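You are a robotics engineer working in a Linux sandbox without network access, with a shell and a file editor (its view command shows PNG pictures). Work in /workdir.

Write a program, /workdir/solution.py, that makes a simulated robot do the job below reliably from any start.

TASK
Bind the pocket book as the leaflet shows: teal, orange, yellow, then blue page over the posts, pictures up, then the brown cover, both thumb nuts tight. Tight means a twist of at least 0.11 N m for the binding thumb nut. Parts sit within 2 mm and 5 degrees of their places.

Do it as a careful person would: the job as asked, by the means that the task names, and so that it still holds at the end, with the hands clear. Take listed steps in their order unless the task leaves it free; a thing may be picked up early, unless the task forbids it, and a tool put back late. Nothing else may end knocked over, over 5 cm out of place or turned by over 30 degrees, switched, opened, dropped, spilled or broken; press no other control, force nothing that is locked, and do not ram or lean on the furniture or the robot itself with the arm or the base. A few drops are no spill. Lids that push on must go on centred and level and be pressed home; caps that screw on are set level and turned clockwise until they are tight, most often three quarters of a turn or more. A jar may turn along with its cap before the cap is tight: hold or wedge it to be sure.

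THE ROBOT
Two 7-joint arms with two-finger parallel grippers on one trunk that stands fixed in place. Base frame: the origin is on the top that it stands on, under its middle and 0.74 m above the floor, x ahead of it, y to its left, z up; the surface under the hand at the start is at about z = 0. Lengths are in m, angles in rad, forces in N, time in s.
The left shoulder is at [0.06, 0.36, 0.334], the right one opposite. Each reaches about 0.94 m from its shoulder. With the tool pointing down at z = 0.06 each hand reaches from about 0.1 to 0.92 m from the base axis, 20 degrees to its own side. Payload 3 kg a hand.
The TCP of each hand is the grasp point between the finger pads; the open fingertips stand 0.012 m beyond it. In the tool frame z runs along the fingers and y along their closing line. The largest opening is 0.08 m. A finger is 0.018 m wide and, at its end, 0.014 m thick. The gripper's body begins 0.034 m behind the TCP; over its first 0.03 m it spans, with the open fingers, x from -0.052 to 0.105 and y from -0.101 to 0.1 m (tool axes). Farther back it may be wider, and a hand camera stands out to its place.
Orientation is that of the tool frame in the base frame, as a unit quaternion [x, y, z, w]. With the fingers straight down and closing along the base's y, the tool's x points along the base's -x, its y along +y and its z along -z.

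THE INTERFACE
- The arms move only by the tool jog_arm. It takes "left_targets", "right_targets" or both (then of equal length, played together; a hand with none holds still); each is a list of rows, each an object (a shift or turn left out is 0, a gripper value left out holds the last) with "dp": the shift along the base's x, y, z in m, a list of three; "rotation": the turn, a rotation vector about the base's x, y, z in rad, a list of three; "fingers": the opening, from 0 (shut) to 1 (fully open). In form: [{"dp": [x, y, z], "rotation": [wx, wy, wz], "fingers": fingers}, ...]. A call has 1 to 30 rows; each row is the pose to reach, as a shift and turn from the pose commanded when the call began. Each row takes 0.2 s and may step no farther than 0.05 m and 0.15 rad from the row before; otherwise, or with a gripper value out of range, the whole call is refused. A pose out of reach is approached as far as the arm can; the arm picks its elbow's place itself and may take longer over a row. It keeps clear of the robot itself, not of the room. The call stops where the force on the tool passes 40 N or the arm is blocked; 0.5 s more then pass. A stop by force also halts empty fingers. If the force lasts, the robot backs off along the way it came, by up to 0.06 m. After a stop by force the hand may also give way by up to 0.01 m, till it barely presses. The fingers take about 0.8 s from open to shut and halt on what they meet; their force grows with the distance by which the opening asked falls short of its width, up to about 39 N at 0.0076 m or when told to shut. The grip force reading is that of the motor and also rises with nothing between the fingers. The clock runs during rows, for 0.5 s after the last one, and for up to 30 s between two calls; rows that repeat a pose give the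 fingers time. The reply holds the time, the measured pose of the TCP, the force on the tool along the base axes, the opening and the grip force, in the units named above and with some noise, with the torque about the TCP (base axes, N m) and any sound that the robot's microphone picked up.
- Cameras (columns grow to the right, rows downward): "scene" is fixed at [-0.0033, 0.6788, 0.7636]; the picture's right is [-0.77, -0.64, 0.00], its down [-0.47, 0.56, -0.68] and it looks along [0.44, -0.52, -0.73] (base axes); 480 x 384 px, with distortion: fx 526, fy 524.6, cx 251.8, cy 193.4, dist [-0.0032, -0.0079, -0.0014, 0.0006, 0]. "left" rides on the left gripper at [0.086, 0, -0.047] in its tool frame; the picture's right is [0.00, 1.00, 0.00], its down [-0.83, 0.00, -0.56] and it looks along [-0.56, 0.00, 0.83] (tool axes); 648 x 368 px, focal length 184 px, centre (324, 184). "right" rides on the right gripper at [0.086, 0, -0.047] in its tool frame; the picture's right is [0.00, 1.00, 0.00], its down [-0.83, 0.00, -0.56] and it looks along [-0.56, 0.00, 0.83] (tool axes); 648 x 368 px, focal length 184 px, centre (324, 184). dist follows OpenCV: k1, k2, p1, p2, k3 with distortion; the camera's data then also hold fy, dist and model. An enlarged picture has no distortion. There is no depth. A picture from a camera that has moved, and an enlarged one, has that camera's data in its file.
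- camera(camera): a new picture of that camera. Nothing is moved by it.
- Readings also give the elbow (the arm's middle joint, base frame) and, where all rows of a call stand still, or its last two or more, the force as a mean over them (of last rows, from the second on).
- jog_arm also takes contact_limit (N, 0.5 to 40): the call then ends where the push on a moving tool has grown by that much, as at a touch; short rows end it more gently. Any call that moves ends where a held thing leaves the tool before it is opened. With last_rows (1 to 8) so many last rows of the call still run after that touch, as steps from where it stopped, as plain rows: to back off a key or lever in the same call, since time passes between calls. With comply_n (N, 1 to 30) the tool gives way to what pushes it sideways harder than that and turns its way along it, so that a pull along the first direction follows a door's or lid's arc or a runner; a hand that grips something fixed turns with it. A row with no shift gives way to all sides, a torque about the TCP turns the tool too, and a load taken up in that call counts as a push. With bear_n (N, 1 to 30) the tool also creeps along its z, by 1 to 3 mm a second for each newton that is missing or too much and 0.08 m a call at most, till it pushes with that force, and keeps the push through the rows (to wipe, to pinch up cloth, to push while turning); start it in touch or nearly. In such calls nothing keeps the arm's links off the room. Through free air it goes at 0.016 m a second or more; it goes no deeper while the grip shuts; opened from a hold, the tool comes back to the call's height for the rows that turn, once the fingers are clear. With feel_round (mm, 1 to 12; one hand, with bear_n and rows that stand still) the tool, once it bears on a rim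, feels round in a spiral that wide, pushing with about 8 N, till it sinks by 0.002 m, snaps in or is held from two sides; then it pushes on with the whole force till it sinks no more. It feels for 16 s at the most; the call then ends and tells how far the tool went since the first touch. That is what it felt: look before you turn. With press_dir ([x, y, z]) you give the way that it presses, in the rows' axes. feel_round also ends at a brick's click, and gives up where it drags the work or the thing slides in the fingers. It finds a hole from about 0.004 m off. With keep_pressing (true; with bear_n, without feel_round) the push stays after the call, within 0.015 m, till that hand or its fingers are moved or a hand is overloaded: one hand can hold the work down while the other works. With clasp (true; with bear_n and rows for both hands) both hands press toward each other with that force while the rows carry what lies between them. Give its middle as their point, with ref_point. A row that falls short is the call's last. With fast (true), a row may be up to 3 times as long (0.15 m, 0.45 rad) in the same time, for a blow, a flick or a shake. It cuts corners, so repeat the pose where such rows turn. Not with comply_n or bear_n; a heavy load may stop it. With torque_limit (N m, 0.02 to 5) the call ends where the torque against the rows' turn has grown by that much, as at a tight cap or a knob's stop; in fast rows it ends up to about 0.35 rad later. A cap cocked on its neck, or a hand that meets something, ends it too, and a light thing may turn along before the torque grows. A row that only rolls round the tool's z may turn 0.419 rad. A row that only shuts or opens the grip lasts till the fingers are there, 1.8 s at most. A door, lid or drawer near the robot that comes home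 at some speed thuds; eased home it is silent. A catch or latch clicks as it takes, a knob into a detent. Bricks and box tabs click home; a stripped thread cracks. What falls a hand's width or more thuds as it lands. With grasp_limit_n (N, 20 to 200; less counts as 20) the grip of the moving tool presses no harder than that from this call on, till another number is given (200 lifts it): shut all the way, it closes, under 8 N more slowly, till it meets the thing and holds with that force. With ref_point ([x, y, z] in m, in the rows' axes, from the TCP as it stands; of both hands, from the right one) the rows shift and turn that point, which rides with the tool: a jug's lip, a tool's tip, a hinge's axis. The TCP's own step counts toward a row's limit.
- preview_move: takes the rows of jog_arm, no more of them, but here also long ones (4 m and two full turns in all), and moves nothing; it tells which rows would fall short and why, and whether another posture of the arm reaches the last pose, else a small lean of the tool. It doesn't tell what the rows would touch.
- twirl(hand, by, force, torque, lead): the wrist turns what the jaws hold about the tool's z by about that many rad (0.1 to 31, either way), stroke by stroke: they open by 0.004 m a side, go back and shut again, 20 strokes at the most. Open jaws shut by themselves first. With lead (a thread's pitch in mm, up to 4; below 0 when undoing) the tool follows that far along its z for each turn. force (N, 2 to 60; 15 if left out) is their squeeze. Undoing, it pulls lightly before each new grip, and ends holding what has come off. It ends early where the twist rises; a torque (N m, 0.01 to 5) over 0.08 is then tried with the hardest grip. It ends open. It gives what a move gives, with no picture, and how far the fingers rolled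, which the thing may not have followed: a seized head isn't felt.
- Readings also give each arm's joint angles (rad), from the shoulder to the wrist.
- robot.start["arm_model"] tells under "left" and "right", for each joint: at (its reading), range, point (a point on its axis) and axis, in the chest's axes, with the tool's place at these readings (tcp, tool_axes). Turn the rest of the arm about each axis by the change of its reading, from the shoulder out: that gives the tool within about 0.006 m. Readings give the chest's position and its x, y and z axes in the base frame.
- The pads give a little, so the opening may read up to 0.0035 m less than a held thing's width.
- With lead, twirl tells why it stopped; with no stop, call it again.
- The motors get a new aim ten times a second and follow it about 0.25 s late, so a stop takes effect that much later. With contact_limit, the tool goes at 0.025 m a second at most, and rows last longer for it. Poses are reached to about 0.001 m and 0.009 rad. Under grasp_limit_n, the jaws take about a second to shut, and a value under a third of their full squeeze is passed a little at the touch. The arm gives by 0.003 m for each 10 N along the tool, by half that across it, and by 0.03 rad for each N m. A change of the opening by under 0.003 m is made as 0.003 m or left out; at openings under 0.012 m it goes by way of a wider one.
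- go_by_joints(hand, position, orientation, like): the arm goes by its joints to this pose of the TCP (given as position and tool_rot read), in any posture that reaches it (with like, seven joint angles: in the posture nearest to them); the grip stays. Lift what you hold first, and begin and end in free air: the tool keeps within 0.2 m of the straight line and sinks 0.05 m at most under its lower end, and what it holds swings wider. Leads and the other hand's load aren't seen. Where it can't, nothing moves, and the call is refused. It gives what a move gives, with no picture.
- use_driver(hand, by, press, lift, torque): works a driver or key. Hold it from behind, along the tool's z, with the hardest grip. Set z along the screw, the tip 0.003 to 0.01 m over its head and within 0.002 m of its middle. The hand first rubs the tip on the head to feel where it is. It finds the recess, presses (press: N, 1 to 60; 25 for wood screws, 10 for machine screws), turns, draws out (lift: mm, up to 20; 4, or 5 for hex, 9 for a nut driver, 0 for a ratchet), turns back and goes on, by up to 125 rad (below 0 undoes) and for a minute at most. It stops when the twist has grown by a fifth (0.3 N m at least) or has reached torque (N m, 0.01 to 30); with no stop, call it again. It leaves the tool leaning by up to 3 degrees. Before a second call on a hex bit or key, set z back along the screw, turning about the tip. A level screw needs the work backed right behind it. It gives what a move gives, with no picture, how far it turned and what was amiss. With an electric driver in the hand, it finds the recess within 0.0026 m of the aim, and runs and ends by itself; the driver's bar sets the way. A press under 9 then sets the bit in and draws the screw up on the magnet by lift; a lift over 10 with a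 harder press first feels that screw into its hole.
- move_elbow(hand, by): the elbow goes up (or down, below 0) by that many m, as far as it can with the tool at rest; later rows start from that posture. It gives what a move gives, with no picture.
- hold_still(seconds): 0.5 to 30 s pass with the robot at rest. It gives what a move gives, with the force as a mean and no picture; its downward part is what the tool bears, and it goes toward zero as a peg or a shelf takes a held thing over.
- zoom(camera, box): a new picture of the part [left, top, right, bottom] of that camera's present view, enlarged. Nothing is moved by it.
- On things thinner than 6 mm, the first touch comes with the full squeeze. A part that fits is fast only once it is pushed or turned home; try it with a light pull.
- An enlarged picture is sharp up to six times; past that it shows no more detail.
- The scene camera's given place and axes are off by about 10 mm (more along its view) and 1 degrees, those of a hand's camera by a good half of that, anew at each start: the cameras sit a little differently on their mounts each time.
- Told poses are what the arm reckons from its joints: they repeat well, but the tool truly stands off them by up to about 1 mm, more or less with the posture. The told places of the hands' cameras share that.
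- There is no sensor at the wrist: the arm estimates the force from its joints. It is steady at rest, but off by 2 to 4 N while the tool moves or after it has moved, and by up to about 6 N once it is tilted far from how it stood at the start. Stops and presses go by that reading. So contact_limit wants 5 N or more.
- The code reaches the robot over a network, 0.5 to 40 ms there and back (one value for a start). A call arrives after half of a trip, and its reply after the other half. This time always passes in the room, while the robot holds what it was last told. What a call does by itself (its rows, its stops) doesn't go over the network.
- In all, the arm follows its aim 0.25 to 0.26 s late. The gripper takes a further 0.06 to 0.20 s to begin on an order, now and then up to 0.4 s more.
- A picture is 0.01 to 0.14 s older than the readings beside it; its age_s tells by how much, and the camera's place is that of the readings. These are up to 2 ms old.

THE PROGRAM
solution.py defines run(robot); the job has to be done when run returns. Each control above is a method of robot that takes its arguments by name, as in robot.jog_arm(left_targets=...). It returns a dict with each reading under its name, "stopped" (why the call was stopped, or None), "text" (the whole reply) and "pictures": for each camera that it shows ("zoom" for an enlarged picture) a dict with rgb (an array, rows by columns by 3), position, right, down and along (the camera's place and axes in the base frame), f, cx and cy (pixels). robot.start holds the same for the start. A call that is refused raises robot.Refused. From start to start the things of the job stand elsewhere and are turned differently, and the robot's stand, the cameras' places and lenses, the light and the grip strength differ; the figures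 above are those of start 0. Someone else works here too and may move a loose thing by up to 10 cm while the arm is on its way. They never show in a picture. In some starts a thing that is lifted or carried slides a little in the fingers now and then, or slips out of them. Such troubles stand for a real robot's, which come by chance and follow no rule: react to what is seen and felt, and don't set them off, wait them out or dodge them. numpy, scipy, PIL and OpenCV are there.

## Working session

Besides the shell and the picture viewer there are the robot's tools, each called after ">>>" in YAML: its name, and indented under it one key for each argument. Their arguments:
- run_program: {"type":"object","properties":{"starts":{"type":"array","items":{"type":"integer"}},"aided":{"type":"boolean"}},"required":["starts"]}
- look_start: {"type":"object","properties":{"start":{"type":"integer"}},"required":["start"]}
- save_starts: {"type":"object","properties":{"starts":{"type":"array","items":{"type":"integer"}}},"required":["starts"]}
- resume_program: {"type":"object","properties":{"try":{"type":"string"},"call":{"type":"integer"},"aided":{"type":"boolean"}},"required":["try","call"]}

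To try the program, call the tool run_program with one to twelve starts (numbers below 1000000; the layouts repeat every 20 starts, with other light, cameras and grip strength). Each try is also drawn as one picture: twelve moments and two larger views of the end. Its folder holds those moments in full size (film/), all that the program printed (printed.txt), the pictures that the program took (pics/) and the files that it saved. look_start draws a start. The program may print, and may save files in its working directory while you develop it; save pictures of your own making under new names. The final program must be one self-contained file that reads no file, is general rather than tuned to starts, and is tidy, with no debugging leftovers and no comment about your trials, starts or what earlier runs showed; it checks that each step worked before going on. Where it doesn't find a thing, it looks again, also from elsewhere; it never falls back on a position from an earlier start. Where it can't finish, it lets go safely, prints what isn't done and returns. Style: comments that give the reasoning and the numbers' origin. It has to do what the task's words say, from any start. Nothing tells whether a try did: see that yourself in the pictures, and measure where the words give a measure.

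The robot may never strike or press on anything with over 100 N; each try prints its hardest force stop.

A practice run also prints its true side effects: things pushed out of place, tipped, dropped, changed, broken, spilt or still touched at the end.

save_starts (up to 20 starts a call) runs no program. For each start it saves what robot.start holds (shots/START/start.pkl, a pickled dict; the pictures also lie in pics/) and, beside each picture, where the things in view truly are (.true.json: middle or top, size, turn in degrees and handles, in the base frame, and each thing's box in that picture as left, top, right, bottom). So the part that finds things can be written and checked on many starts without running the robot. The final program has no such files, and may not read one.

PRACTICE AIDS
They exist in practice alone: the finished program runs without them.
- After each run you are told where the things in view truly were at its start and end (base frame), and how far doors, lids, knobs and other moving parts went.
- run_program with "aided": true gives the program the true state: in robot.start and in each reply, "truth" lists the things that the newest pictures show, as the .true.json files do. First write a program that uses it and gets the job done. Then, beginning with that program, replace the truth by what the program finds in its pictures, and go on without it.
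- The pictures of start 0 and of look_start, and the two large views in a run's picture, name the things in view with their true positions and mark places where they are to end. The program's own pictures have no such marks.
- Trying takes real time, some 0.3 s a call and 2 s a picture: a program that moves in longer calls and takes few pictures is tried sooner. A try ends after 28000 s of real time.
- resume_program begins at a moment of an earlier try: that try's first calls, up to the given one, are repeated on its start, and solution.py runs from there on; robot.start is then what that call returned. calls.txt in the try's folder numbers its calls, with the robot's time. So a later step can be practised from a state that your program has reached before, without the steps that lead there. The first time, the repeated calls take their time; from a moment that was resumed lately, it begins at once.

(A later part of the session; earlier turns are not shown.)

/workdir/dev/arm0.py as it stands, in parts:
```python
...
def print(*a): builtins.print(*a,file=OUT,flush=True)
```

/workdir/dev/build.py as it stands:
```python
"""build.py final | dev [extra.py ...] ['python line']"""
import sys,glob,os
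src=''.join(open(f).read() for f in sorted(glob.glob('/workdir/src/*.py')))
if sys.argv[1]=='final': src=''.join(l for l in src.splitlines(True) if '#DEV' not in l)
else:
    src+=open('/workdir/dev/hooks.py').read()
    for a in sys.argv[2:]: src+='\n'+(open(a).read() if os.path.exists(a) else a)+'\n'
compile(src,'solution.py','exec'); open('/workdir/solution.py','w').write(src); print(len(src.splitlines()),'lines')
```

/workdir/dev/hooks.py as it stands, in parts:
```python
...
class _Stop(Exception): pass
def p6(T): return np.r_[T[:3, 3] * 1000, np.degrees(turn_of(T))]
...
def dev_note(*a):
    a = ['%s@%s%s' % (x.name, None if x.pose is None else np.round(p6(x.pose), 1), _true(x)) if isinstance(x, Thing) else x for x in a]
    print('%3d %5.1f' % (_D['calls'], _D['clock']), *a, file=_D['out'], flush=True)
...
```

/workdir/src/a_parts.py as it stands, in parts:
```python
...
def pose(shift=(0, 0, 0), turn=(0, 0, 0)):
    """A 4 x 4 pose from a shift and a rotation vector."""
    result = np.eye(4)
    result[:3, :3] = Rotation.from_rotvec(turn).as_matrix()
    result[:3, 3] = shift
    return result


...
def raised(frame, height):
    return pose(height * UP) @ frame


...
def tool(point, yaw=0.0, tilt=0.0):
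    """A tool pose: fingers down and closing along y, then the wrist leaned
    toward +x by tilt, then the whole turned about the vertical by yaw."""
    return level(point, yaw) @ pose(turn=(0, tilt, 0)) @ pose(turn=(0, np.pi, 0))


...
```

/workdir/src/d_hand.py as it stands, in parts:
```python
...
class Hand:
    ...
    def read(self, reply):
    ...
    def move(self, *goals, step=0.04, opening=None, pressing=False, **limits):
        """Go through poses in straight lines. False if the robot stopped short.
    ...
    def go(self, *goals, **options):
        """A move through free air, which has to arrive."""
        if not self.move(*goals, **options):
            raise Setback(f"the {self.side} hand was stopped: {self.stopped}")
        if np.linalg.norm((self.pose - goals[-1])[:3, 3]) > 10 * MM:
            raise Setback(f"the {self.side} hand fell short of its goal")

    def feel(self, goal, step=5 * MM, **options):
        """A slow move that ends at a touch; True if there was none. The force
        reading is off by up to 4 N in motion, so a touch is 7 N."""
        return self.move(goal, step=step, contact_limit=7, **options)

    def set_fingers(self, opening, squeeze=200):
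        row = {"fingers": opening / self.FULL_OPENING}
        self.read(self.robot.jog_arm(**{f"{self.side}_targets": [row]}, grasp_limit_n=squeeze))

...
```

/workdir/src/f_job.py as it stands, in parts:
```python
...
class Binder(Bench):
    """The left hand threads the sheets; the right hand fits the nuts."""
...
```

```bash
cd /workdir; cat > dev/x2.py <<'E'
def _work(self):
    L,R=self.left,self.right; rb=R.robot
    post=np.array([0.2824,0.1418,0.0])
    def truth(r,name): return [t for t in r['truth'] if name in t['name']]
    def wrench(r):
        F=np.array(r.get('left_mean force',r['left_contact_force'])); d=np.array(r['left_position'])-post
        return np.array([F[0],F[1],F[2],r['left_torque'][2],-(r['left_torque'][2]+d[0]*F[1]-d[1]*F[0])])
    W0=[0]
    def st(tag):
        rs=[rb.hold_still(seconds=0.5) for _ in range(2)]; r=rs[-1]
        n=min(truth(r,'nut'),key=lambda t:np.hypot(*(np.array(t['centre'])-post)[:2])); b=truth(r,'back')[0]
        w=np.mean([wrench(x) for x in rs],0)
        dev_note(tag,'rel %d book %d tilt %d'%((n['yaw']-b['yaw'])%360,b['yaw'],b['tilt']),'gauge',w-W0[0],'RTq %.2f'%np.mean([x['right_torque'][2] for x in rs]),'grip',r['right_grasp_force'],r['right_gripper_width'])
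        return w
    def G(a,z=0.0575,t=-0.15):
        T=tool(post+[0,0,z],a,t); T[:2,3]-=0.007*T[:2,2]; return T
    R.aim=raised(R.pose,-0.002)
    R.move(R.pose,opening=0.034,pressing=True); R.set_fingers(0.034); R.aim=R.pose.copy()
    R.go(raised(R.aim,0.02)); R.go(tool(R.aim[:3,3],0.3)); R.go(raised(G(0.3),0.02)); R.go(G(0.3))
    H=tool([0.374,0.1215,0.036],-0.03,0.85)
    L.go(pose((0.0,0.2,0.15))@H,pose((0.02,0.1,0.1))@H,pose((0.02,0,0.06))@H,opening=0.08)
    L.feel(H); L.set_fingers(0,200); L.move(raised(L.aim,0.003),pressing=True)
    W0[0]=st('zero')
    for k,sq in enumerate([20,20,20,200,200,200]):
        R.set_fingers(0,sq); st('%d shut'%k)
        for a in np.linspace(0.3,-0.45,9)[1:]:
            R.move(G(a),pressing=True); st('   %.2f'%a)
        R.set_fingers(0.034); st('   open')
        R.go(G(0.3))
    raise _Stop()
Binder.work=_work
E
python3 dev/build.py dev dev/x2.py
```

```text
1605 lines
```

>>> resume_program:
  try: "025_start9"
  call: 192
  aided: true

```text
start 9: the program ran to its end; ended at 498 s after 200 calls; force stops 0; side effects: bk yellow is still touched; bk blue is still touched; bk front is still touched; picture: runs/027_start9/film.png
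truly, at the start (base frame, m): back cover with posts middle [0.32, 0.125, 0.033], turned -90.0 degrees; teal tabbed page middle [0.32, 0.307, 0.019], turned -90.0 degrees; orange tabbed page middle [0.32, -0.065, 0.019], turned -90.0 degrees; yellow tabbed page middle [0.32, 0.391, 0.019], turned -90.0 degrees; blue tabbed page middle [0.32, 0.019, 0.019], turned -90.0 degrees; brown front cover middle [0.32, 0.227, 0.019], turned -90.0 degrees; binding thumb nut middle [0.204, 0.047, 0.007], turned 68.0 degrees; binding thumb nut middle [0.379, -0.17, 0.016], turned 178.0 degrees; binding leaflet middle [0.618, 0.116, 0.133], turned -88.0 degrees; binding project board middle [0.32, 0.125, 0.01], turned -90.0 degrees
truly, at the end (base frame, m): back cover with posts middle [0.303, 0.122, 0.034], turned -90.0 degrees; teal tabbed page middle [0.302, 0.118, 0.026], turned -90.0 degrees; orange tabbed page middle [0.302, 0.118, 0.029], turned -90.0 degrees; yellow tabbed page middle [0.302, 0.118, 0.032], turned -90.0 degrees; blue tabbed page middle [0.302, 0.118, 0.035], turned -90.0 degrees; brown front cover middle [0.302, 0.122, 0.038], turned -90.0 degrees; binding thumb nut middle [0.204, 0.047, 0.007], turned 68.0 degrees; binding thumb nut middle [0.264, 0.138, 0.046], turned 8.0 degrees; binding project board middle [0.32, 0.125, 0.01], turned -90.0 degrees; binding leaflet middle [0.618, 0.116, 0.133], turned -88.0 degrees
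```

```bash
cd /workdir; cut -c1-150 runs/027_start9/dbg.txt | head -40; python3 - <<'E'
from PIL import Image
im=Image.open('/workdir/runs/027_start9/film.png'); print(im.size); im.crop((0,0,1280,1000)).resize((900,703)).save('/tmp/s.png')
E
```

```text
 12 296.4 zero rel 157 book -93 tilt 0 gauge [-0.96 -0.58  1.94 -0.22  0.29] RTq -0.01 grip 0.0 0.0338
 15 300.6 0 shut rel 136 book -91 tilt 1 gauge [-3.67 -3.4   2.6   0.16  0.22] RTq -0.21 grip 0.2 0.0
 18 303.6    0.21 rel 136 book -91 tilt 1 gauge [-3.57 -2.14  2.28  0.    0.27] RTq -0.04 grip 0.1 0.0
 21 306.6    0.11 rel 136 book -91 tilt 1 gauge [-3.98 -1.78  2.48 -0.02  0.26] RTq -0.06 grip 0.1 0.0
 24 309.6    0.02 rel 135 book -91 tilt 1 gauge [-4.49 -1.    3.15 -0.13  0.32] RTq -0.12 grip 0.0 0.0
 27 312.5    -0.08 rel 135 book -91 tilt 1 gauge [-4.45 -0.67  3.17 -0.17  0.32] RTq -0.08 grip 0.6 0.0
 30 315.5    -0.17 rel 135 book -91 tilt 1 gauge [-5.    0.33  3.24 -0.23  0.29] RTq -0.04 grip 0.8 0.0
 33 318.5    -0.26 rel 136 book -92 tilt 1 gauge [-4.67  0.54  3.2  -0.3   0.34] RTq 0.04 grip 0.7 0.0
 36 321.5    -0.36 rel 136 book -92 tilt 1 gauge [-4.53  2.57  2.56 -0.42  0.27] RTq -0.14 grip 0.5 0.0
 39 324.4    -0.45 rel 136 book -92 tilt 1 gauge [-3.98  2.66  2.49 -0.47  0.3 ] RTq -0.14 grip 1.0 0.0
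 42 328.4    open rel 132 book -91 tilt 2 gauge [ 1.44  0.56  0.81  0.05 -0.13] RTq -0.04 grip 0.1 0.034
 46 334.6 1 shut rel 131 book -90 tilt 1 gauge [-1.13 -4.48 -0.32  0.15  0.27] RTq -0.11 grip 10.0 0.0
 49 337.6    0.21 rel 132 book -91 tilt 1 gauge [-0.69 -3.52 -0.26  0.12  0.21] RTq -0.08 grip 10.1 0.0
 52 340.5    0.11 rel 131 book -91 tilt 1 gauge [-0.81 -3.02  0.15  0.05  0.24] RTq 0.04 grip 10.5 0.0
 55 343.5    0.02 rel 131 book -91 tilt 1 gauge [-0.67 -2.84 -0.15  0.03  0.24] RTq -0.08 grip 10.6 0.0
 58 346.5    -0.08 rel 131 book -91 tilt 1 gauge [-1.39 -2.44  0.4  -0.02  0.27] RTq -0.08 grip 10.6 0.0
 61 349.5    -0.17 rel 131 book -91 tilt 1 gauge [-2.   -1.62  0.98 -0.03  0.21] RTq -0.18 grip 10.5 0.0
 64 352.4    -0.26 rel 131 book -91 tilt 1 gauge [-2.65 -0.46  0.36 -0.09  0.18] RTq -0.08 grip 10.4 0.0
 67 355.4    -0.36 rel 131 book -91 tilt 1 gauge [-3.58 -0.09  0.61 -0.26  0.33] RTq 0.04 grip 10.7 0.0
 70 358.4    -0.45 rel 131 book -91 tilt 1 gauge [-3.03  0.77  0.42 -0.27  0.26] RTq -0.16 grip 9.9 0.0
 73 362.8    open rel 124 book -91 tilt 2 gauge [ 0.15 -1.25 -1.19 -0.07  0.19] RTq 0.03 grip 0.0 0.034
 77 368.9 2 shut rel 126 book -90 tilt 1 gauge [-2.29 -1.96  1.06  0.05  0.17] RTq -0.09 grip 13.2 0.0
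 80 371.9    0.21 rel 126 book -90 tilt 1 gauge [-2.41 -1.69  1.16  0.04  0.16] RTq -0.01 grip 12.7 0.0
 83 374.9    0.11 rel 127 book -91 tilt 1 gauge [-2.69 -1.48  1.18  0.01  0.18] RTq -0.11 grip 12.7 0.0
 86 377.9    0.02 rel 127 book -91 tilt 1 gauge [-2.54 -1.02  1.23 -0.04  0.18] RTq -0.15 grip 12.7 0.0
 89 380.9    -0.08 rel 127 book -91 tilt 1 gauge [-3.07 -0.91  1.98  0.    0.14] RTq -0.06 grip 12.5 0.0
 92 383.9    -0.17 rel 127 book -91 tilt 1 gauge [-2.82 -0.59  1.66 -0.06  0.17] RTq -0.19 grip 12.5 0.0
 95 386.8    -0.26 rel 127 book -91 tilt 1 gauge [-4.76  0.22  1.79 -0.14  0.21] RTq -0.14 grip 12.9 0.0
 98 389.8    -0.36 rel 127 book -91 tilt 1 gauge [-5.45  1.12  0.94 -0.16  0.16] RTq -0.08 grip 12.8 0.0
101 392.8    -0.45 rel 126 book -91 tilt 1 gauge [-5.75  1.55  1.14 -0.2   0.17] RTq -0.06 grip 13.1 0.0
104 397.3    open rel 120 book -91 tilt 2 gauge [-0.52 -1.77  0.49 -0.32  0.49] RTq -0.12 grip 0.0 0.034
108 402.4 3 shut rel 119 book -90 tilt 1 gauge [-1.5  -2.01 -0.89 -0.05  0.26] RTq 0.03 grip 29.8 0.0
111 405.4    0.21 rel 119 book -90 tilt 1 gauge [-1.79 -1.72 -0.53 -0.07  0.27] RTq -0.12 grip 29.6 0.0
114 408.4    0.11 rel 119 book -90 tilt 1 gauge [-1.79 -1.38 -0.41 -0.13  0.3 ] RTq -0.06 grip 29.6 0.0
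117 411.4    0.02 rel 119 book -90 tilt 1 gauge [-1.44 -0.74  0.31 -0.31  0.4 ] RTq -0.16 grip 29.5 0.0
120 414.4    -0.08 rel 120 book -91 tilt 1 gauge [-2.09  0.96 -0.16 -0.29  0.24] RTq -0.01 grip 29.7 0.0
123 417.4    -0.17 rel 120 book -91 tilt 1 gauge [-2.32  1.01 -0.02 -0.29  0.24] RTq -0.11 grip 29.1 0.0
126 420.3    -0.26 rel 120 book -91 tilt 1 gauge [-3.04  1.21  0.99 -0.34  0.29] RTq 0.00 grip 29.6 0.0
129 423.3    -0.36 rel 120 book -91 tilt 1 gauge [-2.93  1.56  0.96 -0.38  0.3 ] RTq -0.03 grip 29.4 0.0
132 426.3    -0.45 rel 120 book -91 tilt 1 gauge [-3.07  2.12  1.12 -0.52  0.38] RTq -0.01 grip 29.8 0.0
(1280, 1000)
```

View /tmp/s.png

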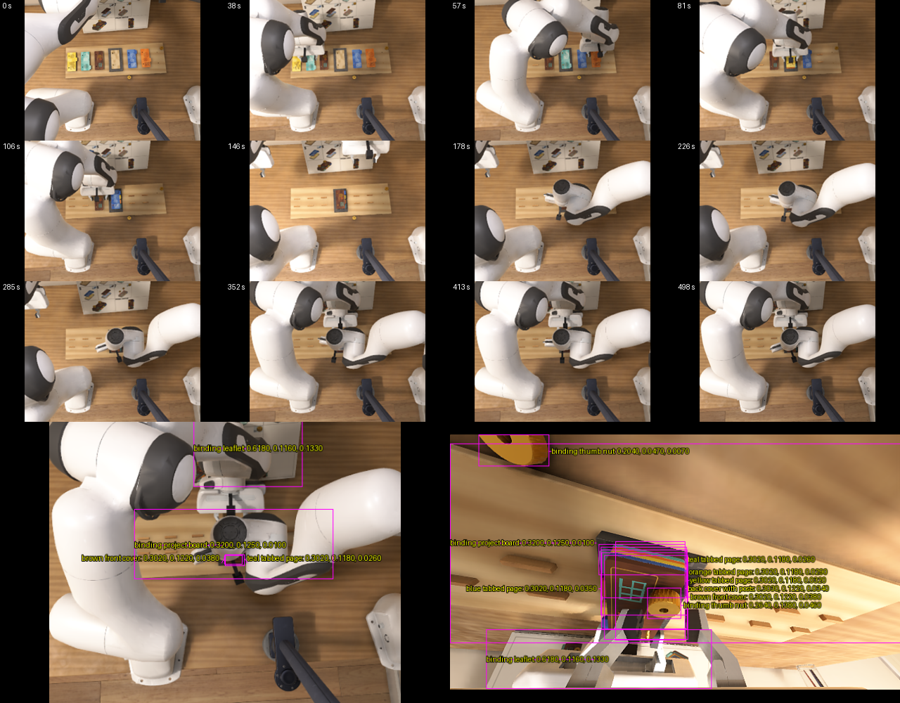

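```bash
cd /workdir; python3 - <<'E'
s=open('dev/x2.py').read()
s=s.replace("'gauge',w-W0[0]","'nut',np.array(n['centre'])*1000,'R',p6(R.pose)[:3],'gauge',w-W0[0]")
s=s.replace("    R.aim=raised(R.pose,-0.002)\n","    st('start')\n    R.aim=raised(R.pose,-0.002)\n")
s=s.replace("    H=tool(","    st('right placed')\n    H=tool(")
s=s.replace("L.feel(H); L.set_fingers(0,200);","st('left above'); L.feel(H); st('left down'); L.set_fingers(0,200); st('left shut');")
s=s.replace("R.set_fingers(0,sq); st('%d shut'%k)","R.set_fingers(0,sq); st('%d shut'%k)\n        if R.opening<0.015: raise _Stop()")
open('dev/x2.py','w').write(s)
E
python3 dev/build.py dev dev/x2.py
```

```text
1608 lines
```

>>> resume_program:
  try: "025_start9"
  call: 192
  aided: true

```text
start 9: the program ran to its end; ended at 311 s after 27 calls; force stops 0; side effects: bk yellow is still touched; bk blue is still touched; bk front is still touched; bk nut1 is still touched; picture: runs/028_start9/film.png
truly, at the start (base frame, m): back cover with posts middle [0.32, 0.125, 0.033], turned -90.0 degrees; teal tabbed page middle [0.32, 0.307, 0.019], turned -90.0 degrees; orange tabbed page middle [0.32, -0.065, 0.019], turned -90.0 degrees; yellow tabbed page middle [0.32, 0.391, 0.019], turned -90.0 degrees; blue tabbed page middle [0.32, 0.019, 0.019], turned -90.0 degrees; brown front cover middle [0.32, 0.227, 0.019], turned -90.0 degrees; binding thumb nut middle [0.204, 0.047, 0.007], turned 68.0 degrees; binding thumb nut middle [0.379, -0.17, 0.016], turned 178.0 degrees; binding leaflet middle [0.618, 0.116, 0.133], turned -88.0 degrees; binding project board middle [0.32, 0.125, 0.01], turned -90.0 degrees
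truly, at the end (base frame, m): back cover with posts middle [0.302, 0.122, 0.034], turned -90.0 degrees; teal tabbed page middle [0.302, 0.118, 0.026], turned -90.0 degrees; orange tabbed page middle [0.302, 0.118, 0.029], turned -91.0 degrees; yellow tabbed page middle [0.302, 0.118, 0.032], turned -91.0 degrees; blue tabbed page middle [0.302, 0.118, 0.035], turned -91.0 degrees; brown front cover middle [0.302, 0.122, 0.038], turned -91.0 degrees; binding thumb nut middle [0.204, 0.047, 0.007], turned 68.0 degrees; binding thumb nut middle [0.264, 0.138, 0.046], turned 59.0 degrees; binding project board middle [0.32, 0.125, 0.01], turned -90.0 degrees; binding leaflet middle [0.618, 0.116, 0.133], turned -88.0 degrees
```

```bash
cd /workdir; cut -c1-190 runs/028_start9/dbg.txt | head -70
```

```text
  2 281.1 start rel 156 book -90 tilt 0 nut [267. 144.  46.] R [267.5 144.1  57.3] gauge [-1.4  -1.41  2.63 -0.11 -0.29] RTq -0.15 grip 38.3 0.0209
 10 288.9 right placed rel 156 book -90 tilt 0 nut [267. 144.  46.] R [281.5 141.4  57.3] gauge [-1.4  -1.41  2.64 -0.12 -0.27] RTq -0.15 grip 0.0 0.0338
 13 294.5 left above rel 156 book -90 tilt 0 nut [267. 144.  46.] R [281.5 141.4  57.3] gauge [-1.4  -1.9   4.04 -0.28  0.52] RTq -0.15 grip 0.1 0.0338
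 16 299.9 left down rel 156 book -90 tilt 0 nut [267. 144.  46.] R [281.5 141.4  57.3] gauge [ 0.    0.39  4.72  0.03 -0.06] RTq -0.14 grip 0.1 0.0338
 19 303.8 left shut rel 157 book -93 tilt 0 nut [267. 143.  46.] R [281.5 141.4  57.3] gauge [ 0.18  0.09  4.33 -0.06  0.04] RTq -0.14 grip 0.0 0.0338
 22 306.7 zero rel 157 book -93 tilt 0 nut [267. 143.  48.] R [281.5 141.4  57.3] gauge [-1.01 -0.3   1.81 -0.15  0.2 ] RTq -0.12 grip 0.0 0.0338
 25 310.9 0 shut rel 149 book -90 tilt 1 nut [264. 138.  46.] R [282.7 141.9  58. ] gauge [-0.61 -1.4   0.01 -0.14  0.28] RTq -0.12 grip 3.6 0.0
 25 310.9 END elbows {'left': [array([0.05, 0.28, 0.55]), array([0.29, 0.37, 0.66])], 'right': [array([ 0.15, -0.19,  0.57]), array([ 0.19, -0.16,  0.59])]} cpu 1
```

```bash
cd /workdir; python3 - <<'E'
s=open('dev/x2.py').read()
s=s.replace("[0.2824,0.1418,0.0]","[0.2675,0.1438,0.0]").replace("[0.374,0.1215,0.036]","[0.359,0.1240,0.036]")
s=s.replace("'nut',np.array(n['centre'])*1000,'R',p6(R.pose)[:3],","")
s=s.replace("st('left above'); ","").replace("st('left down'); ","").replace("    st('right placed')\n","").replace("    st('start')\n","")
s=s.replace("[20,20,20,200,200,200]","[20,20,20,200,200]")
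open('dev/x2.py','w').write(s)
E
python3 dev/build.py dev dev/x2.py
```

```text
1606 lines
```

>>> resume_program:
  try: "025_start9"
  call: 192
  aided: true

```text
start 9: the program ran to its end; ended at 461 s after 171 calls; force stops 0; side effects: bk back is still touched; bk blue is still touched; bk front is still touched; picture: runs/029_start9/film.png
truly, at the start (base frame, m): back cover with posts middle [0.32, 0.125, 0.033], turned -90.0 degrees; teal tabbed page middle [0.32, 0.307, 0.019], turned -90.0 degrees; orange tabbed page middle [0.32, -0.065, 0.019], turned -90.0 degrees; yellow tabbed page middle [0.32, 0.391, 0.019], turned -90.0 degrees; blue tabbed page middle [0.32, 0.019, 0.019], turned -90.0 degrees; brown front cover middle [0.32, 0.227, 0.019], turned -90.0 degrees; binding thumb nut middle [0.204, 0.047, 0.007], turned 68.0 degrees; binding thumb nut middle [0.379, -0.17, 0.016], turned 178.0 degrees; binding leaflet middle [0.618, 0.116, 0.133], turned -88.0 degrees; binding project board middle [0.32, 0.125, 0.01], turned -90.0 degrees
truly, at the end (base frame, m): back cover with posts middle [0.305, 0.129, 0.034], turned -91.0 degrees; teal tabbed page middle [0.304, 0.125, 0.026], turned -91.0 degrees; orange tabbed page middle [0.304, 0.125, 0.029], turned -91.0 degrees; yellow tabbed page middle [0.304, 0.125, 0.032], turned -91.0 degrees; blue tabbed page middle [0.304, 0.125, 0.035], turned -91.0 degrees; brown front cover middle [0.304, 0.129, 0.039], turned -91.0 degrees; binding thumb nut middle [0.204, 0.047, 0.007], turned 68.0 degrees; binding thumb nut middle [0.267, 0.146, 0.047], turned -100.0 degrees; binding project board middle [0.32, 0.125, 0.01], turned -90.0 degrees; binding leaflet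 middle [0.618, 0.116, 0.133], turned -88.0 degrees
```

```bash
cd /workdir; cut -c10-150 runs/029_start9/dbg.txt | head -70
```

```text
 left shut rel 157 book -91 tilt 0 gauge [-1.73 -0.46  4.46  0.14 -0.06] RTq 0.03 grip 0.0 0.0338
 zero rel 157 book -91 tilt 0 gauge [-2.25 -1.    2.9   0.08  0.05] RTq 0.03 grip 0.1 0.0338
 0 shut rel 156 book -91 tilt 0 gauge [ 0.71 -1.79 -0.49  0.03  0.13] RTq -0.13 grip 18.2 0.0209
    0.21 rel 151 book -91 tilt 0 gauge [ 2.37 -2.59 -0.36 -0.07  0.26] RTq 0.01 grip 18.0 0.0209
    0.11 rel 146 book -91 tilt 0 gauge [ 2.54 -3.33 -1.74 -0.12  0.38] RTq -0.02 grip 18.1 0.0209
    0.02 rel 139 book -90 tilt 0 gauge [ 2.18 -3.68 -2.31 -0.05  0.35] RTq 0.00 grip 18.5 0.0209
    -0.08 rel 135 book -91 tilt 0 gauge [ 2.7  -3.08 -1.04 -0.02  0.25] RTq -0.05 grip 18.4 0.0209
    -0.17 rel 130 book -91 tilt 0 gauge [ 2.5  -3.25 -0.91 -0.12  0.37] RTq -0.15 grip 18.2 0.0209
    -0.26 rel 123 book -90 tilt 0 gauge [ 2.42 -3.17 -1.82 -0.06  0.3 ] RTq -0.04 grip 18.8 0.0209
    -0.36 rel 119 book -91 tilt 0 gauge [ 1.18 -1.5  -1.33 -0.1   0.22] RTq -0.07 grip 19.2 0.0209
    -0.45 rel 114 book -91 tilt 0 gauge [ 1.08 -3.39 -1.72 -0.14  0.43] RTq -0.01 grip 18.1 0.0209
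    open rel 113 book -91 tilt 0 gauge [ 1.12 -0.35 -2.62 -0.25  0.26] RTq -0.06 grip 0.0 0.034
 1 shut rel 114 book -91 tilt 0 gauge [ 1.66 -3.14 -0.97 -0.27  0.53] RTq -0.17 grip 18.3 0.0214
    0.21 rel 113 book -91 tilt 0 gauge [ 2.06 -3.85 -0.07 -0.2   0.51] RTq -0.04 grip 17.1 0.0209
    0.11 rel 111 book -91 tilt 0 gauge [ 2.64 -2.58 -0.6   0.1   0.08] RTq -0.21 grip 18.5 0.0209
    0.02 rel 106 book -91 tilt 0 gauge [ 2.35 -2.6  -0.48  0.14  0.06] RTq -0.15 grip 19.1 0.0209
    -0.08 rel 100 book -91 tilt 0 gauge [ 2.46 -3.48 -1.89  0.11  0.16] RTq -0.06 grip 19.1 0.0209
    -0.17 rel 95 book -91 tilt 0 gauge [ 2.12 -3.57 -0.92  0.09  0.2 ] RTq -0.17 grip 19.7 0.0209
    -0.26 rel 90 book -91 tilt 0 gauge [ 1.6  -4.23  0.05 -0.06  0.41] RTq -0.08 grip 18.2 0.0209
    -0.36 rel 85 book -91 tilt 0 gauge [ 0.85 -3.62 -0.13 -0.24  0.56] RTq -0.21 grip 19.5 0.0209
    -0.45 rel 80 book -91 tilt 0 gauge [ 0.68 -4.31 -1.19 -0.18  0.57] RTq 0.04 grip 18.5 0.0209
    open rel 80 book -91 tilt 1 gauge [ 0.67 -1.56 -0.9  -0.29  0.42] RTq 0.03 grip 0.1 0.0338
 2 shut rel 80 book -91 tilt 1 gauge [ 1.78 -3.64 -2.14 -0.05  0.35] RTq -0.04 grip 18.6 0.0214
    0.21 rel 79 book -91 tilt 1 gauge [ 2.02 -3.08 -1.17 -0.07  0.32] RTq -0.08 grip 17.7 0.0212
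    0.11 rel 80 book -91 tilt 1 gauge [ 2.08 -3.2  -2.27 -0.08  0.34] RTq -0.17 grip 18.6 0.0209
    0.02 rel 77 book -91 tilt 1 gauge [ 2.1  -3.06 -1.76 -0.1   0.34] RTq -0.07 grip 19.0 0.0209
    -0.08 rel 72 book -91 tilt 1 gauge [ 1.6  -3.67 -0.95 -0.12  0.43] RTq -0.03 grip 18.0 0.0209
    -0.17 rel 67 book -91 tilt 1 gauge [ 1.7  -2.16 -1.1   0.    0.17] RTq -0.04 grip 18.6 0.0209
    -0.26 rel 62 book -91 tilt 1 gauge [ 1.31 -3.79 -0.17 -0.04  0.37] RTq 0.03 grip 19.0 0.0209
    -0.36 rel 57 book -91 tilt 1 gauge [ 2.33 -2.21 -1.89  0.01  0.15] RTq -0.14 grip 18.4 0.0209
    -0.45 rel 52 book -91 tilt 1 gauge [ 1.75 -3.15 -0.87  0.02  0.24] RTq 0.01 grip 18.5 0.0209
    open rel 51 book -91 tilt 1 gauge [ 0.97 -0.21 -1.7  -0.18  0.19] RTq -0.03 grip 0.1 0.0338
 3 shut rel 52 book -91 tilt 1 gauge [ 1.39 -2.87 -1.96 -0.07  0.31] RTq -0.07 grip 38.1 0.0209
    0.21 rel 51 book -91 tilt 1 gauge [ 2.05 -2.83 -2.63 -0.16  0.38] RTq 0.10 grip 38.1 0.0207
    0.11 rel 50 book -91 tilt 1 gauge [ 0.34 -2.34 -2.3  -0.21  0.42] RTq -0.02 grip 37.8 0.0207
    0.02 rel 46 book -91 tilt 1 gauge [ 0.88 -2.76 -1.57 -0.14  0.38] RTq -0.06 grip 37.7 0.0207
    -0.08 rel 41 book -91 tilt 1 gauge [ 2.91 -3.54 -0.85 -0.1   0.37] RTq -0.02 grip 37.9 0.0207
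    -0.17 rel 36 book -91 tilt 1 gauge [ 1.97 -3.16  0.32  0.06  0.2 ] RTq -0.10 grip 38.4 0.0207
    -0.26 rel 31 book -91 tilt 1 gauge [ 2.29 -2.96 -0.41 -0.01  0.25] RTq -0.08 grip 37.9 0.0207
    -0.36 rel 26 book -91 tilt 1 gauge [ 0.85 -2.66  0.7   0.1   0.13] RTq -0.03 grip 38.0 0.0207
    -0.45 rel 21 book -91 tilt 1 gauge [ 2.65 -1.8   0.68  0.21 -0.09] RTq -0.10 grip 38.3 0.0207
    open rel 20 book -91 tilt 1 gauge [ 1.45 -0.17 -1.51 -0.09  0.07] RTq -0.04 grip 0.1 0.0336
 4 shut rel 21 book -91 tilt 1 gauge [ 2.22 -2.83 -1.47  0.01  0.21] RTq -0.27 grip 38.0 0.0209
    0.21 rel 20 book -91 tilt 1 gauge [ 1.82 -4.09 -0.88 -0.14  0.49] RTq -0.05 grip 38.0 0.0207
    0.11 rel 20 book -91 tilt 1 gauge [ 1.94 -3.87 -1.55 -0.13  0.45] RTq -0.13 grip 37.7 0.0207
    0.02 rel 17 book -91 tilt 1 gauge [ 1.39 -3.09 -0.77 -0.07  0.33] RTq 0.00 grip 37.8 0.0207
    -0.08 rel 12 book -91 tilt 1 gauge [ 2.68 -3.06 -0.71 -0.12  0.35] RTq -0.04 grip 38.0 0.0207
    -0.17 rel 7 book -91 tilt 1 gauge [ 3.84 -4.81 -0.18 -0.31  0.68] RTq -0.01 grip 38.4 0.0207
    -0.26 rel 2 book -91 tilt 1 gauge [ 2.67 -4.99 -0.61 -0.3   0.71] RTq -0.04 grip 38.0 0.0207
    -0.36 rel 356 book -91 tilt 1 gauge [ 1.89 -4.38  0.87 -0.29  0.66] RTq -0.01 grip 38.1 0.0207
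    -0.45 rel 351 book -91 tilt 1 gauge [ 1.22 -4.89  0.02 -0.29  0.72] RTq 0.04 grip 37.9 0.0207
    open rel 351 book -91 tilt 1 gauge [ 1.57 -1.3  -0.59 -0.35  0.43] RTq -0.18 grip 0.0 0.0336
 END elbows {'left': [array([0.05, 0.28, 0.56]), array([0.28, 0.37, 0.66])], 'right': [array([ 0.13, -0.19,  0.57]), array([ 0.19, -0.15,  0.
```

```bash
cd /workdir; awk '$1>=129 && $1<=213' runs/025_start9/dbg.txt | grep -E 'book 0|run|gap|track' | sed -E 's/moved \[[^]]*\]//' | cut -c1-170; python3 - <<'E'
import pickle
for r in pickle.load(open('/workdir/runs/025_start9/views.pkl','rb')):
    if r['call'] in (128,135,142,148,154,161,168,175,182,188,192,196,198,213,272): print(r['call'],[(t['name'][:8],t['centre'],t['yaw'],t['foot_top_z']) for t in r['truth'] if ('nut' in t['name'] and t['centre'][2]>.03) or 'brown' in t['name']])
E
```

```text
132 173.4 book 0.81  book@[319.2 125.4  18.7   0.    0.   -0.9] err[-1.8 -0.6 -0.6] yaw 0.1 tilt 0/0
132 173.4 track 0.76  nut@[ 280.9  141.3   43.2    2.     0.3 -131. ] err[-2.2 -0.8 -0.8] tilt 2/0
133 175.1 gap 4.51
135 178.4 book 0.65  book@[317.2 122.8  17.8  -0.4   0.3  -1.6] err[ 1.3 -1.1 -1.5] yaw -0.6 tilt 0/0
135 178.4 run 4.3 spun 0.012 rel 251 nz 50 book -1
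138 185.1 book 0.79  book@[313.5 124.3  18.5  -0.2   0.3  -2. ] err[-2.4 -0.6 -0.8] yaw -0.0 tilt 0/0
138 185.1 track 0.73  nut@[ 276.4  141.5   43.2    1.2    0.6 -132.1] err[-1.6 -0.6  0.2] tilt 1/0
140 187.7 gap 4.78
142 191.0 book 0.77  book@[312.3 124.9  18.4   0.    0.   -0.3] err[-1.6 -0.1 -0.9] yaw -0.3 tilt 0/0
142 191.0 run 4.3 spun -0.03 rel 2 nz 49 book 0
145 197.8 book 0.8  book@[311.5 125.2  18.5  -0.1   0.3  -0.6] err[-1.4  0.2 -0.8] yaw -0.6 tilt 0/0
145 197.8 track 0.79  nut@[ 274.1  141.6   42.5    1.4    1.1 -130.6] err[-1.  -0.5  0.5] tilt 1/0
146 199.4 gap 4.04
148 202.8 book 0.76  book@[311.5 124.9  18.5   0.1   0.1  -0.2] err[-1.4 -0.1 -0.8] yaw -0.2 tilt 0/0
148 202.8 run 4.3 spun -0.006 rel 116 nz 49 book 0
151 209.3 book 0.8  book@[310.7 124.7  18.6  -0.1   0.3  -0.6] err[-2.2 -0.3 -0.7] yaw -0.6 tilt 0/0
151 209.3 track 0.77  nut@[ 273.3  141.2   42.1    1.5    1.6 -130.6] err[-1.8 -0.   0.1] tilt 2/0
152 211.0 gap 3.54
154 214.3 book 0.75  book@[310.5 125.2  18.5  -0.   -0.   -0.4] err[-1.5  0.2 -0.8] yaw -0.4 tilt 0/0
154 214.3 run 4.3 spun -0.002 rel 231 nz 48 book 0
157 220.7 book 0.8  book@[309.7 125.2  19.   -0.1   0.3  -0.8] err[-2.2  0.2 -0.3] yaw -0.8 tilt 0/0
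157 220.7 track 0.8  nut@[ 272.1  141.5   41.6    1.1    1.4 -130.8] err[-1.9 -0.7  0.6] tilt 1/0
159 223.1 gap 2.58
161 226.4 book 0.73  book@[309.2 125.3  18.   -0.2  -0.1   0. ] err[-0.8 -0.7 -1.3] yaw 0.0 tilt 0/0
161 226.4 run 4.3 spun -0.014 rel 345 nz 48 book 0
164 233.1 book 0.79  book@[307.6 125.7  18.5  -0.1   0.3  -0.5] err[-2.3 -0.3 -0.8] yaw -0.5 tilt 0/0
164 233.1 track 0.78  nut@[ 270.3  142.2   41.     1.3    1.9 -130.5] err[-1.7 -0.  -0. ] tilt 2/0
166 235.4 gap 2.52
168 238.7 book 0.72  book@[307.8 125.9  18.   -0.3  -0.   -0. ] err[-1.2 -0.1 -1.3] yaw -0.0 tilt 0/0
168 238.7 run 4.3 spun -0.008 rel 98 nz 47 book 0
171 245.2 book 0.8  book@[306.8 126.   18.6  -0.2   0.3  -0.6] err[-2.2 -0.9 -0.7] yaw -0.6 tilt 0/0
171 245.2 track 0.8  nut@[ 269.2  142.2   40.3    1.5    1.2 -130.6] err[-1.9 -0.9  0.3] tilt 2/0
173 247.8 gap 1.69
175 251.2 book 0.72  book@[305.7 125.8  18.2  -0.3  -0.1   0.3] err[-1.3 -0.1 -1.1] yaw 0.3 tilt 0/0
175 251.2 run 4.3 spun -0.014 rel 210 nz 47 book 0
178 257.5 book 0.8  book@[304.6 126.6  18.5  -0.2   0.3  -0.3] err[-1.4 -0.4 -0.8] yaw -0.3 tilt 0/0
178 257.5 track 0.75  nut@[ 267.   142.8   39.9    1.8    1.2 -130.3] err[-1.1 -0.4 -0.1] tilt 2/0
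180 259.9 gap 1.34
182 263.2 book 0.76  book@[304.6 127.   18.6   0.1   0.1  -0.1] err[-1.4  0.  -0.7] yaw -0.1 tilt 0/0
182 263.2 run 4.3 spun -0.003 rel 325 nz 46 book 0
185 269.9 book 0.81  book@[303.8 126.8  18.7  -0.1   0.3  -0.4] err[-2.1 -0.2 -0.6] yaw -0.4 tilt 0/0
185 269.9 track 0.75  nut@[ 266.2  143.1   39.4    1.5    1.5 -130.5] err[-1.9 -0.1  0.4] tilt 2/0
186 271.3 gap 0.67
188 273.7 book 0.78  book@[304.  128.   18.8  -0.1  -0.1  -0.3] err[-2.   0.  -0.5] yaw -0.3 tilt 0/0
188 273.7 run 2.16 spun -0.001 rel 202 nz 46 book 0
190 276.8 book 0.79  book@[304.1 127.7  18.8  -0.    0.1  -0.2] err[-1.9 -0.3 -0.5] yaw -0.2 tilt 0/0
190 276.8 run 0.4 spun -0.002 rel 179 nz 46 book 0
192 278.8 book 0.75  book@[303.8 127.8  18.9  -0.1   0.1  -0.1] err[-1.2 -0.2 -0.4] yaw -0.1 tilt 0/0
192 278.8 run 0.4 spun -0.003 rel 156 nz 46 book 0
194 280.8 book 0.83  book@[303.3 127.2  18.9  -0.    0.4   0.1] err[-1.6 -0.8 -0.4] yaw 0.1 tilt 0/0
194 280.8 run 0.4 spun -0.003 rel 134 nz 46 book 0
196 282.8 book 0.79  book@[303.5 126.7  18.9  -0.    0.1  -1. ] err[-1.4 -0.2 -0.4] yaw 0.0 tilt 0/0
196 282.8 run 0.4 spun 0.018 rel 118 nz 46 book -1
198 284.8 book 0.79  book@[295.7 116.3  18.8   0.2   0.1 -18.9] err[-1.3  0.2 -0.5] yaw 0.1 tilt 0/0
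198 284.8 run 0.4 spun 0.314 rel 115 nz 46 book -19
202 289.5 book 0.83  book@[318.6 124.9  18.8   0.1   0.   -0.4] err[-1.4 -0.1 -0.5] yaw -0.4 tilt 0/0
202 289.5 track 0.81  nut@[ 281.9  141.1   38.1   -1.6   -0.  -130.5] err[ 0.   0.2 -0.9] tilt 1/0
205 292.1 book 0.79  book@[318.3 125.1  18.9   0.3   0.1  -0.4] err[-1.7  0.1 -0.4] yaw -0.4 tilt 0/0
205 292.1 ratchet 0 gap -0.79 push 9.4 spun -0.001 rel 106 nz 46 book 0
209 296.1 book 0.84  book@[319.2 124.2  18.8  -0.    0.1  -0.3] err[-1.8  0.2 -0.5] yaw -0.3 tilt 0/0
209 296.1 track 0.81  nut@[ 283.   140.6   37.7   -1.2   -0.6 -130.4] err[ 0.1  0.7 -1.3] tilt 1/0
213 299.9 book 0.8  book@[319.3 124.5  18.8   0.2   0.1  -0.5] err[-1.7 -0.6 -0.5] yaw -0.5 tilt 0/0
213 299.9 ratchet 1 gap -1.06 push 11.1 spun 0.003 rel 87 nz 46 book 0
135 [('brown fr', [0.315, 0.124, 0.037], -91.0, [0.035, 0.039]), ('binding ', [0.278, 0.141, 0.05], 160.0, [0.043, 0.057])]
142 [('brown fr', [0.313, 0.126, 0.037], -90.0, [0.035, 0.039]), ('binding ', [0.276, 0.141, 0.049], -88.0, [0.042, 0.056])]
148 [('brown fr', [0.312, 0.126, 0.037], -90.0, [0.035, 0.039]), ('binding ', [0.275, 0.141, 0.049], 26.0, [0.042, 0.056])]
154 [('brown fr', [0.311, 0.126, 0.037], -90.0, [0.035, 0.039]), ('binding ', [0.274, 0.142, 0.048], 141.0, [0.041, 0.055])]
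161 [('brown fr', [0.31, 0.126, 0.037], -90.0, [0.035, 0.039]), ('binding ', [0.272, 0.142, 0.048], -105.0, [0.041, 0.055])]
168 [('brown fr', [0.308, 0.127, 0.037], -90.0, [0.035, 0.039]), ('binding ', [0.271, 0.142, 0.047], 8.0, [0.04, 0.054])]
175 [('brown fr', [0.306, 0.127, 0.037], -90.0, [0.035, 0.039]), ('binding ', [0.269, 0.142, 0.047], 120.0, [0.04, 0.054])]
182 [('brown fr', [0.306, 0.128, 0.037], -90.0, [0.035, 0.039]), ('binding ', [0.268, 0.143, 0.046], -125.0, [0.039, 0.053])]
188 [('brown fr', [0.305, 0.128, 0.037], -90.0, [0.035, 0.039]), ('binding ', [0.268, 0.144, 0.046], 112.0, [0.039, 0.053])]
192 [('brown fr', [0.305, 0.128, 0.037], -90.0, [0.035, 0.039]), ('binding ', [0.267, 0.144, 0.046], 66.0, [0.039, 0.053])]
196 [('brown fr', [0.305, 0.127, 0.037], -91.0, [0.035, 0.039]), ('binding ', [0.267, 0.143, 0.046], 27.0, [0.039, 0.053])]
198 [('brown fr', [0.297, 0.117, 0.037], -109.0, [0.035, 0.039]), ('binding ', [0.266, 0.144, 0.046], 6.0, [0.039, 0.053])]
213 [('brown fr', [0.32, 0.125, 0.037], -90.0, [0.035, 0.039]), ('binding ', [0.283, 0.141, 0.046], -3.0, [0.039, 0.053])]
272 [('brown fr', [0.319, 0.123, 0.037], -95.0, [0.035, 0.039]), ('binding ', [0.283, 0.141, 0.046], -13.0, [0.039, 0.053])]
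```

```bash
cd /workdir
cat runs/025_start9/pics/$(ls runs/025_start9/pics | grep json | sed -n 40p); echo; python3 - <<'E'
import pickle,numpy as np
R=pickle.load(open('/workdir/runs/025_start9/views.pkl','rb'))
np.set_printoptions(precision=7,suppress=True)
for r in R[:3]: print(r['told'][:3].ravel())
E
```

```text
{"position": [0.2895, 0.1253, 0.179], "right": [0.0033, 1.0, -0.0013], "down": [1.0, -0.0033, -0.0015], "along": [-0.0015, -0.0012, -1.0], "f": 388.4, "cx": 334.6, "cy": 95.2, "age_s": 0.036}
[-0.0005003  0.9999836 -0.0056999  0.4209     0.9999999  0.0004997
 -0.0001014  0.0998    -0.0000986 -0.0056999 -0.9999838  0.4098   ]
[-0.0007005  0.9999841 -0.0055998  0.4209     0.9999997  0.0006994
 -0.000202   0.0998    -0.000198  -0.0056    -0.9999843  0.4098   ]
[-0.0007505  0.999984  -0.0055998  0.4209     0.9999997  0.0007494
 -0.0002022  0.0999    -0.000198  -0.0056    -0.9999843  0.4098   ]
```

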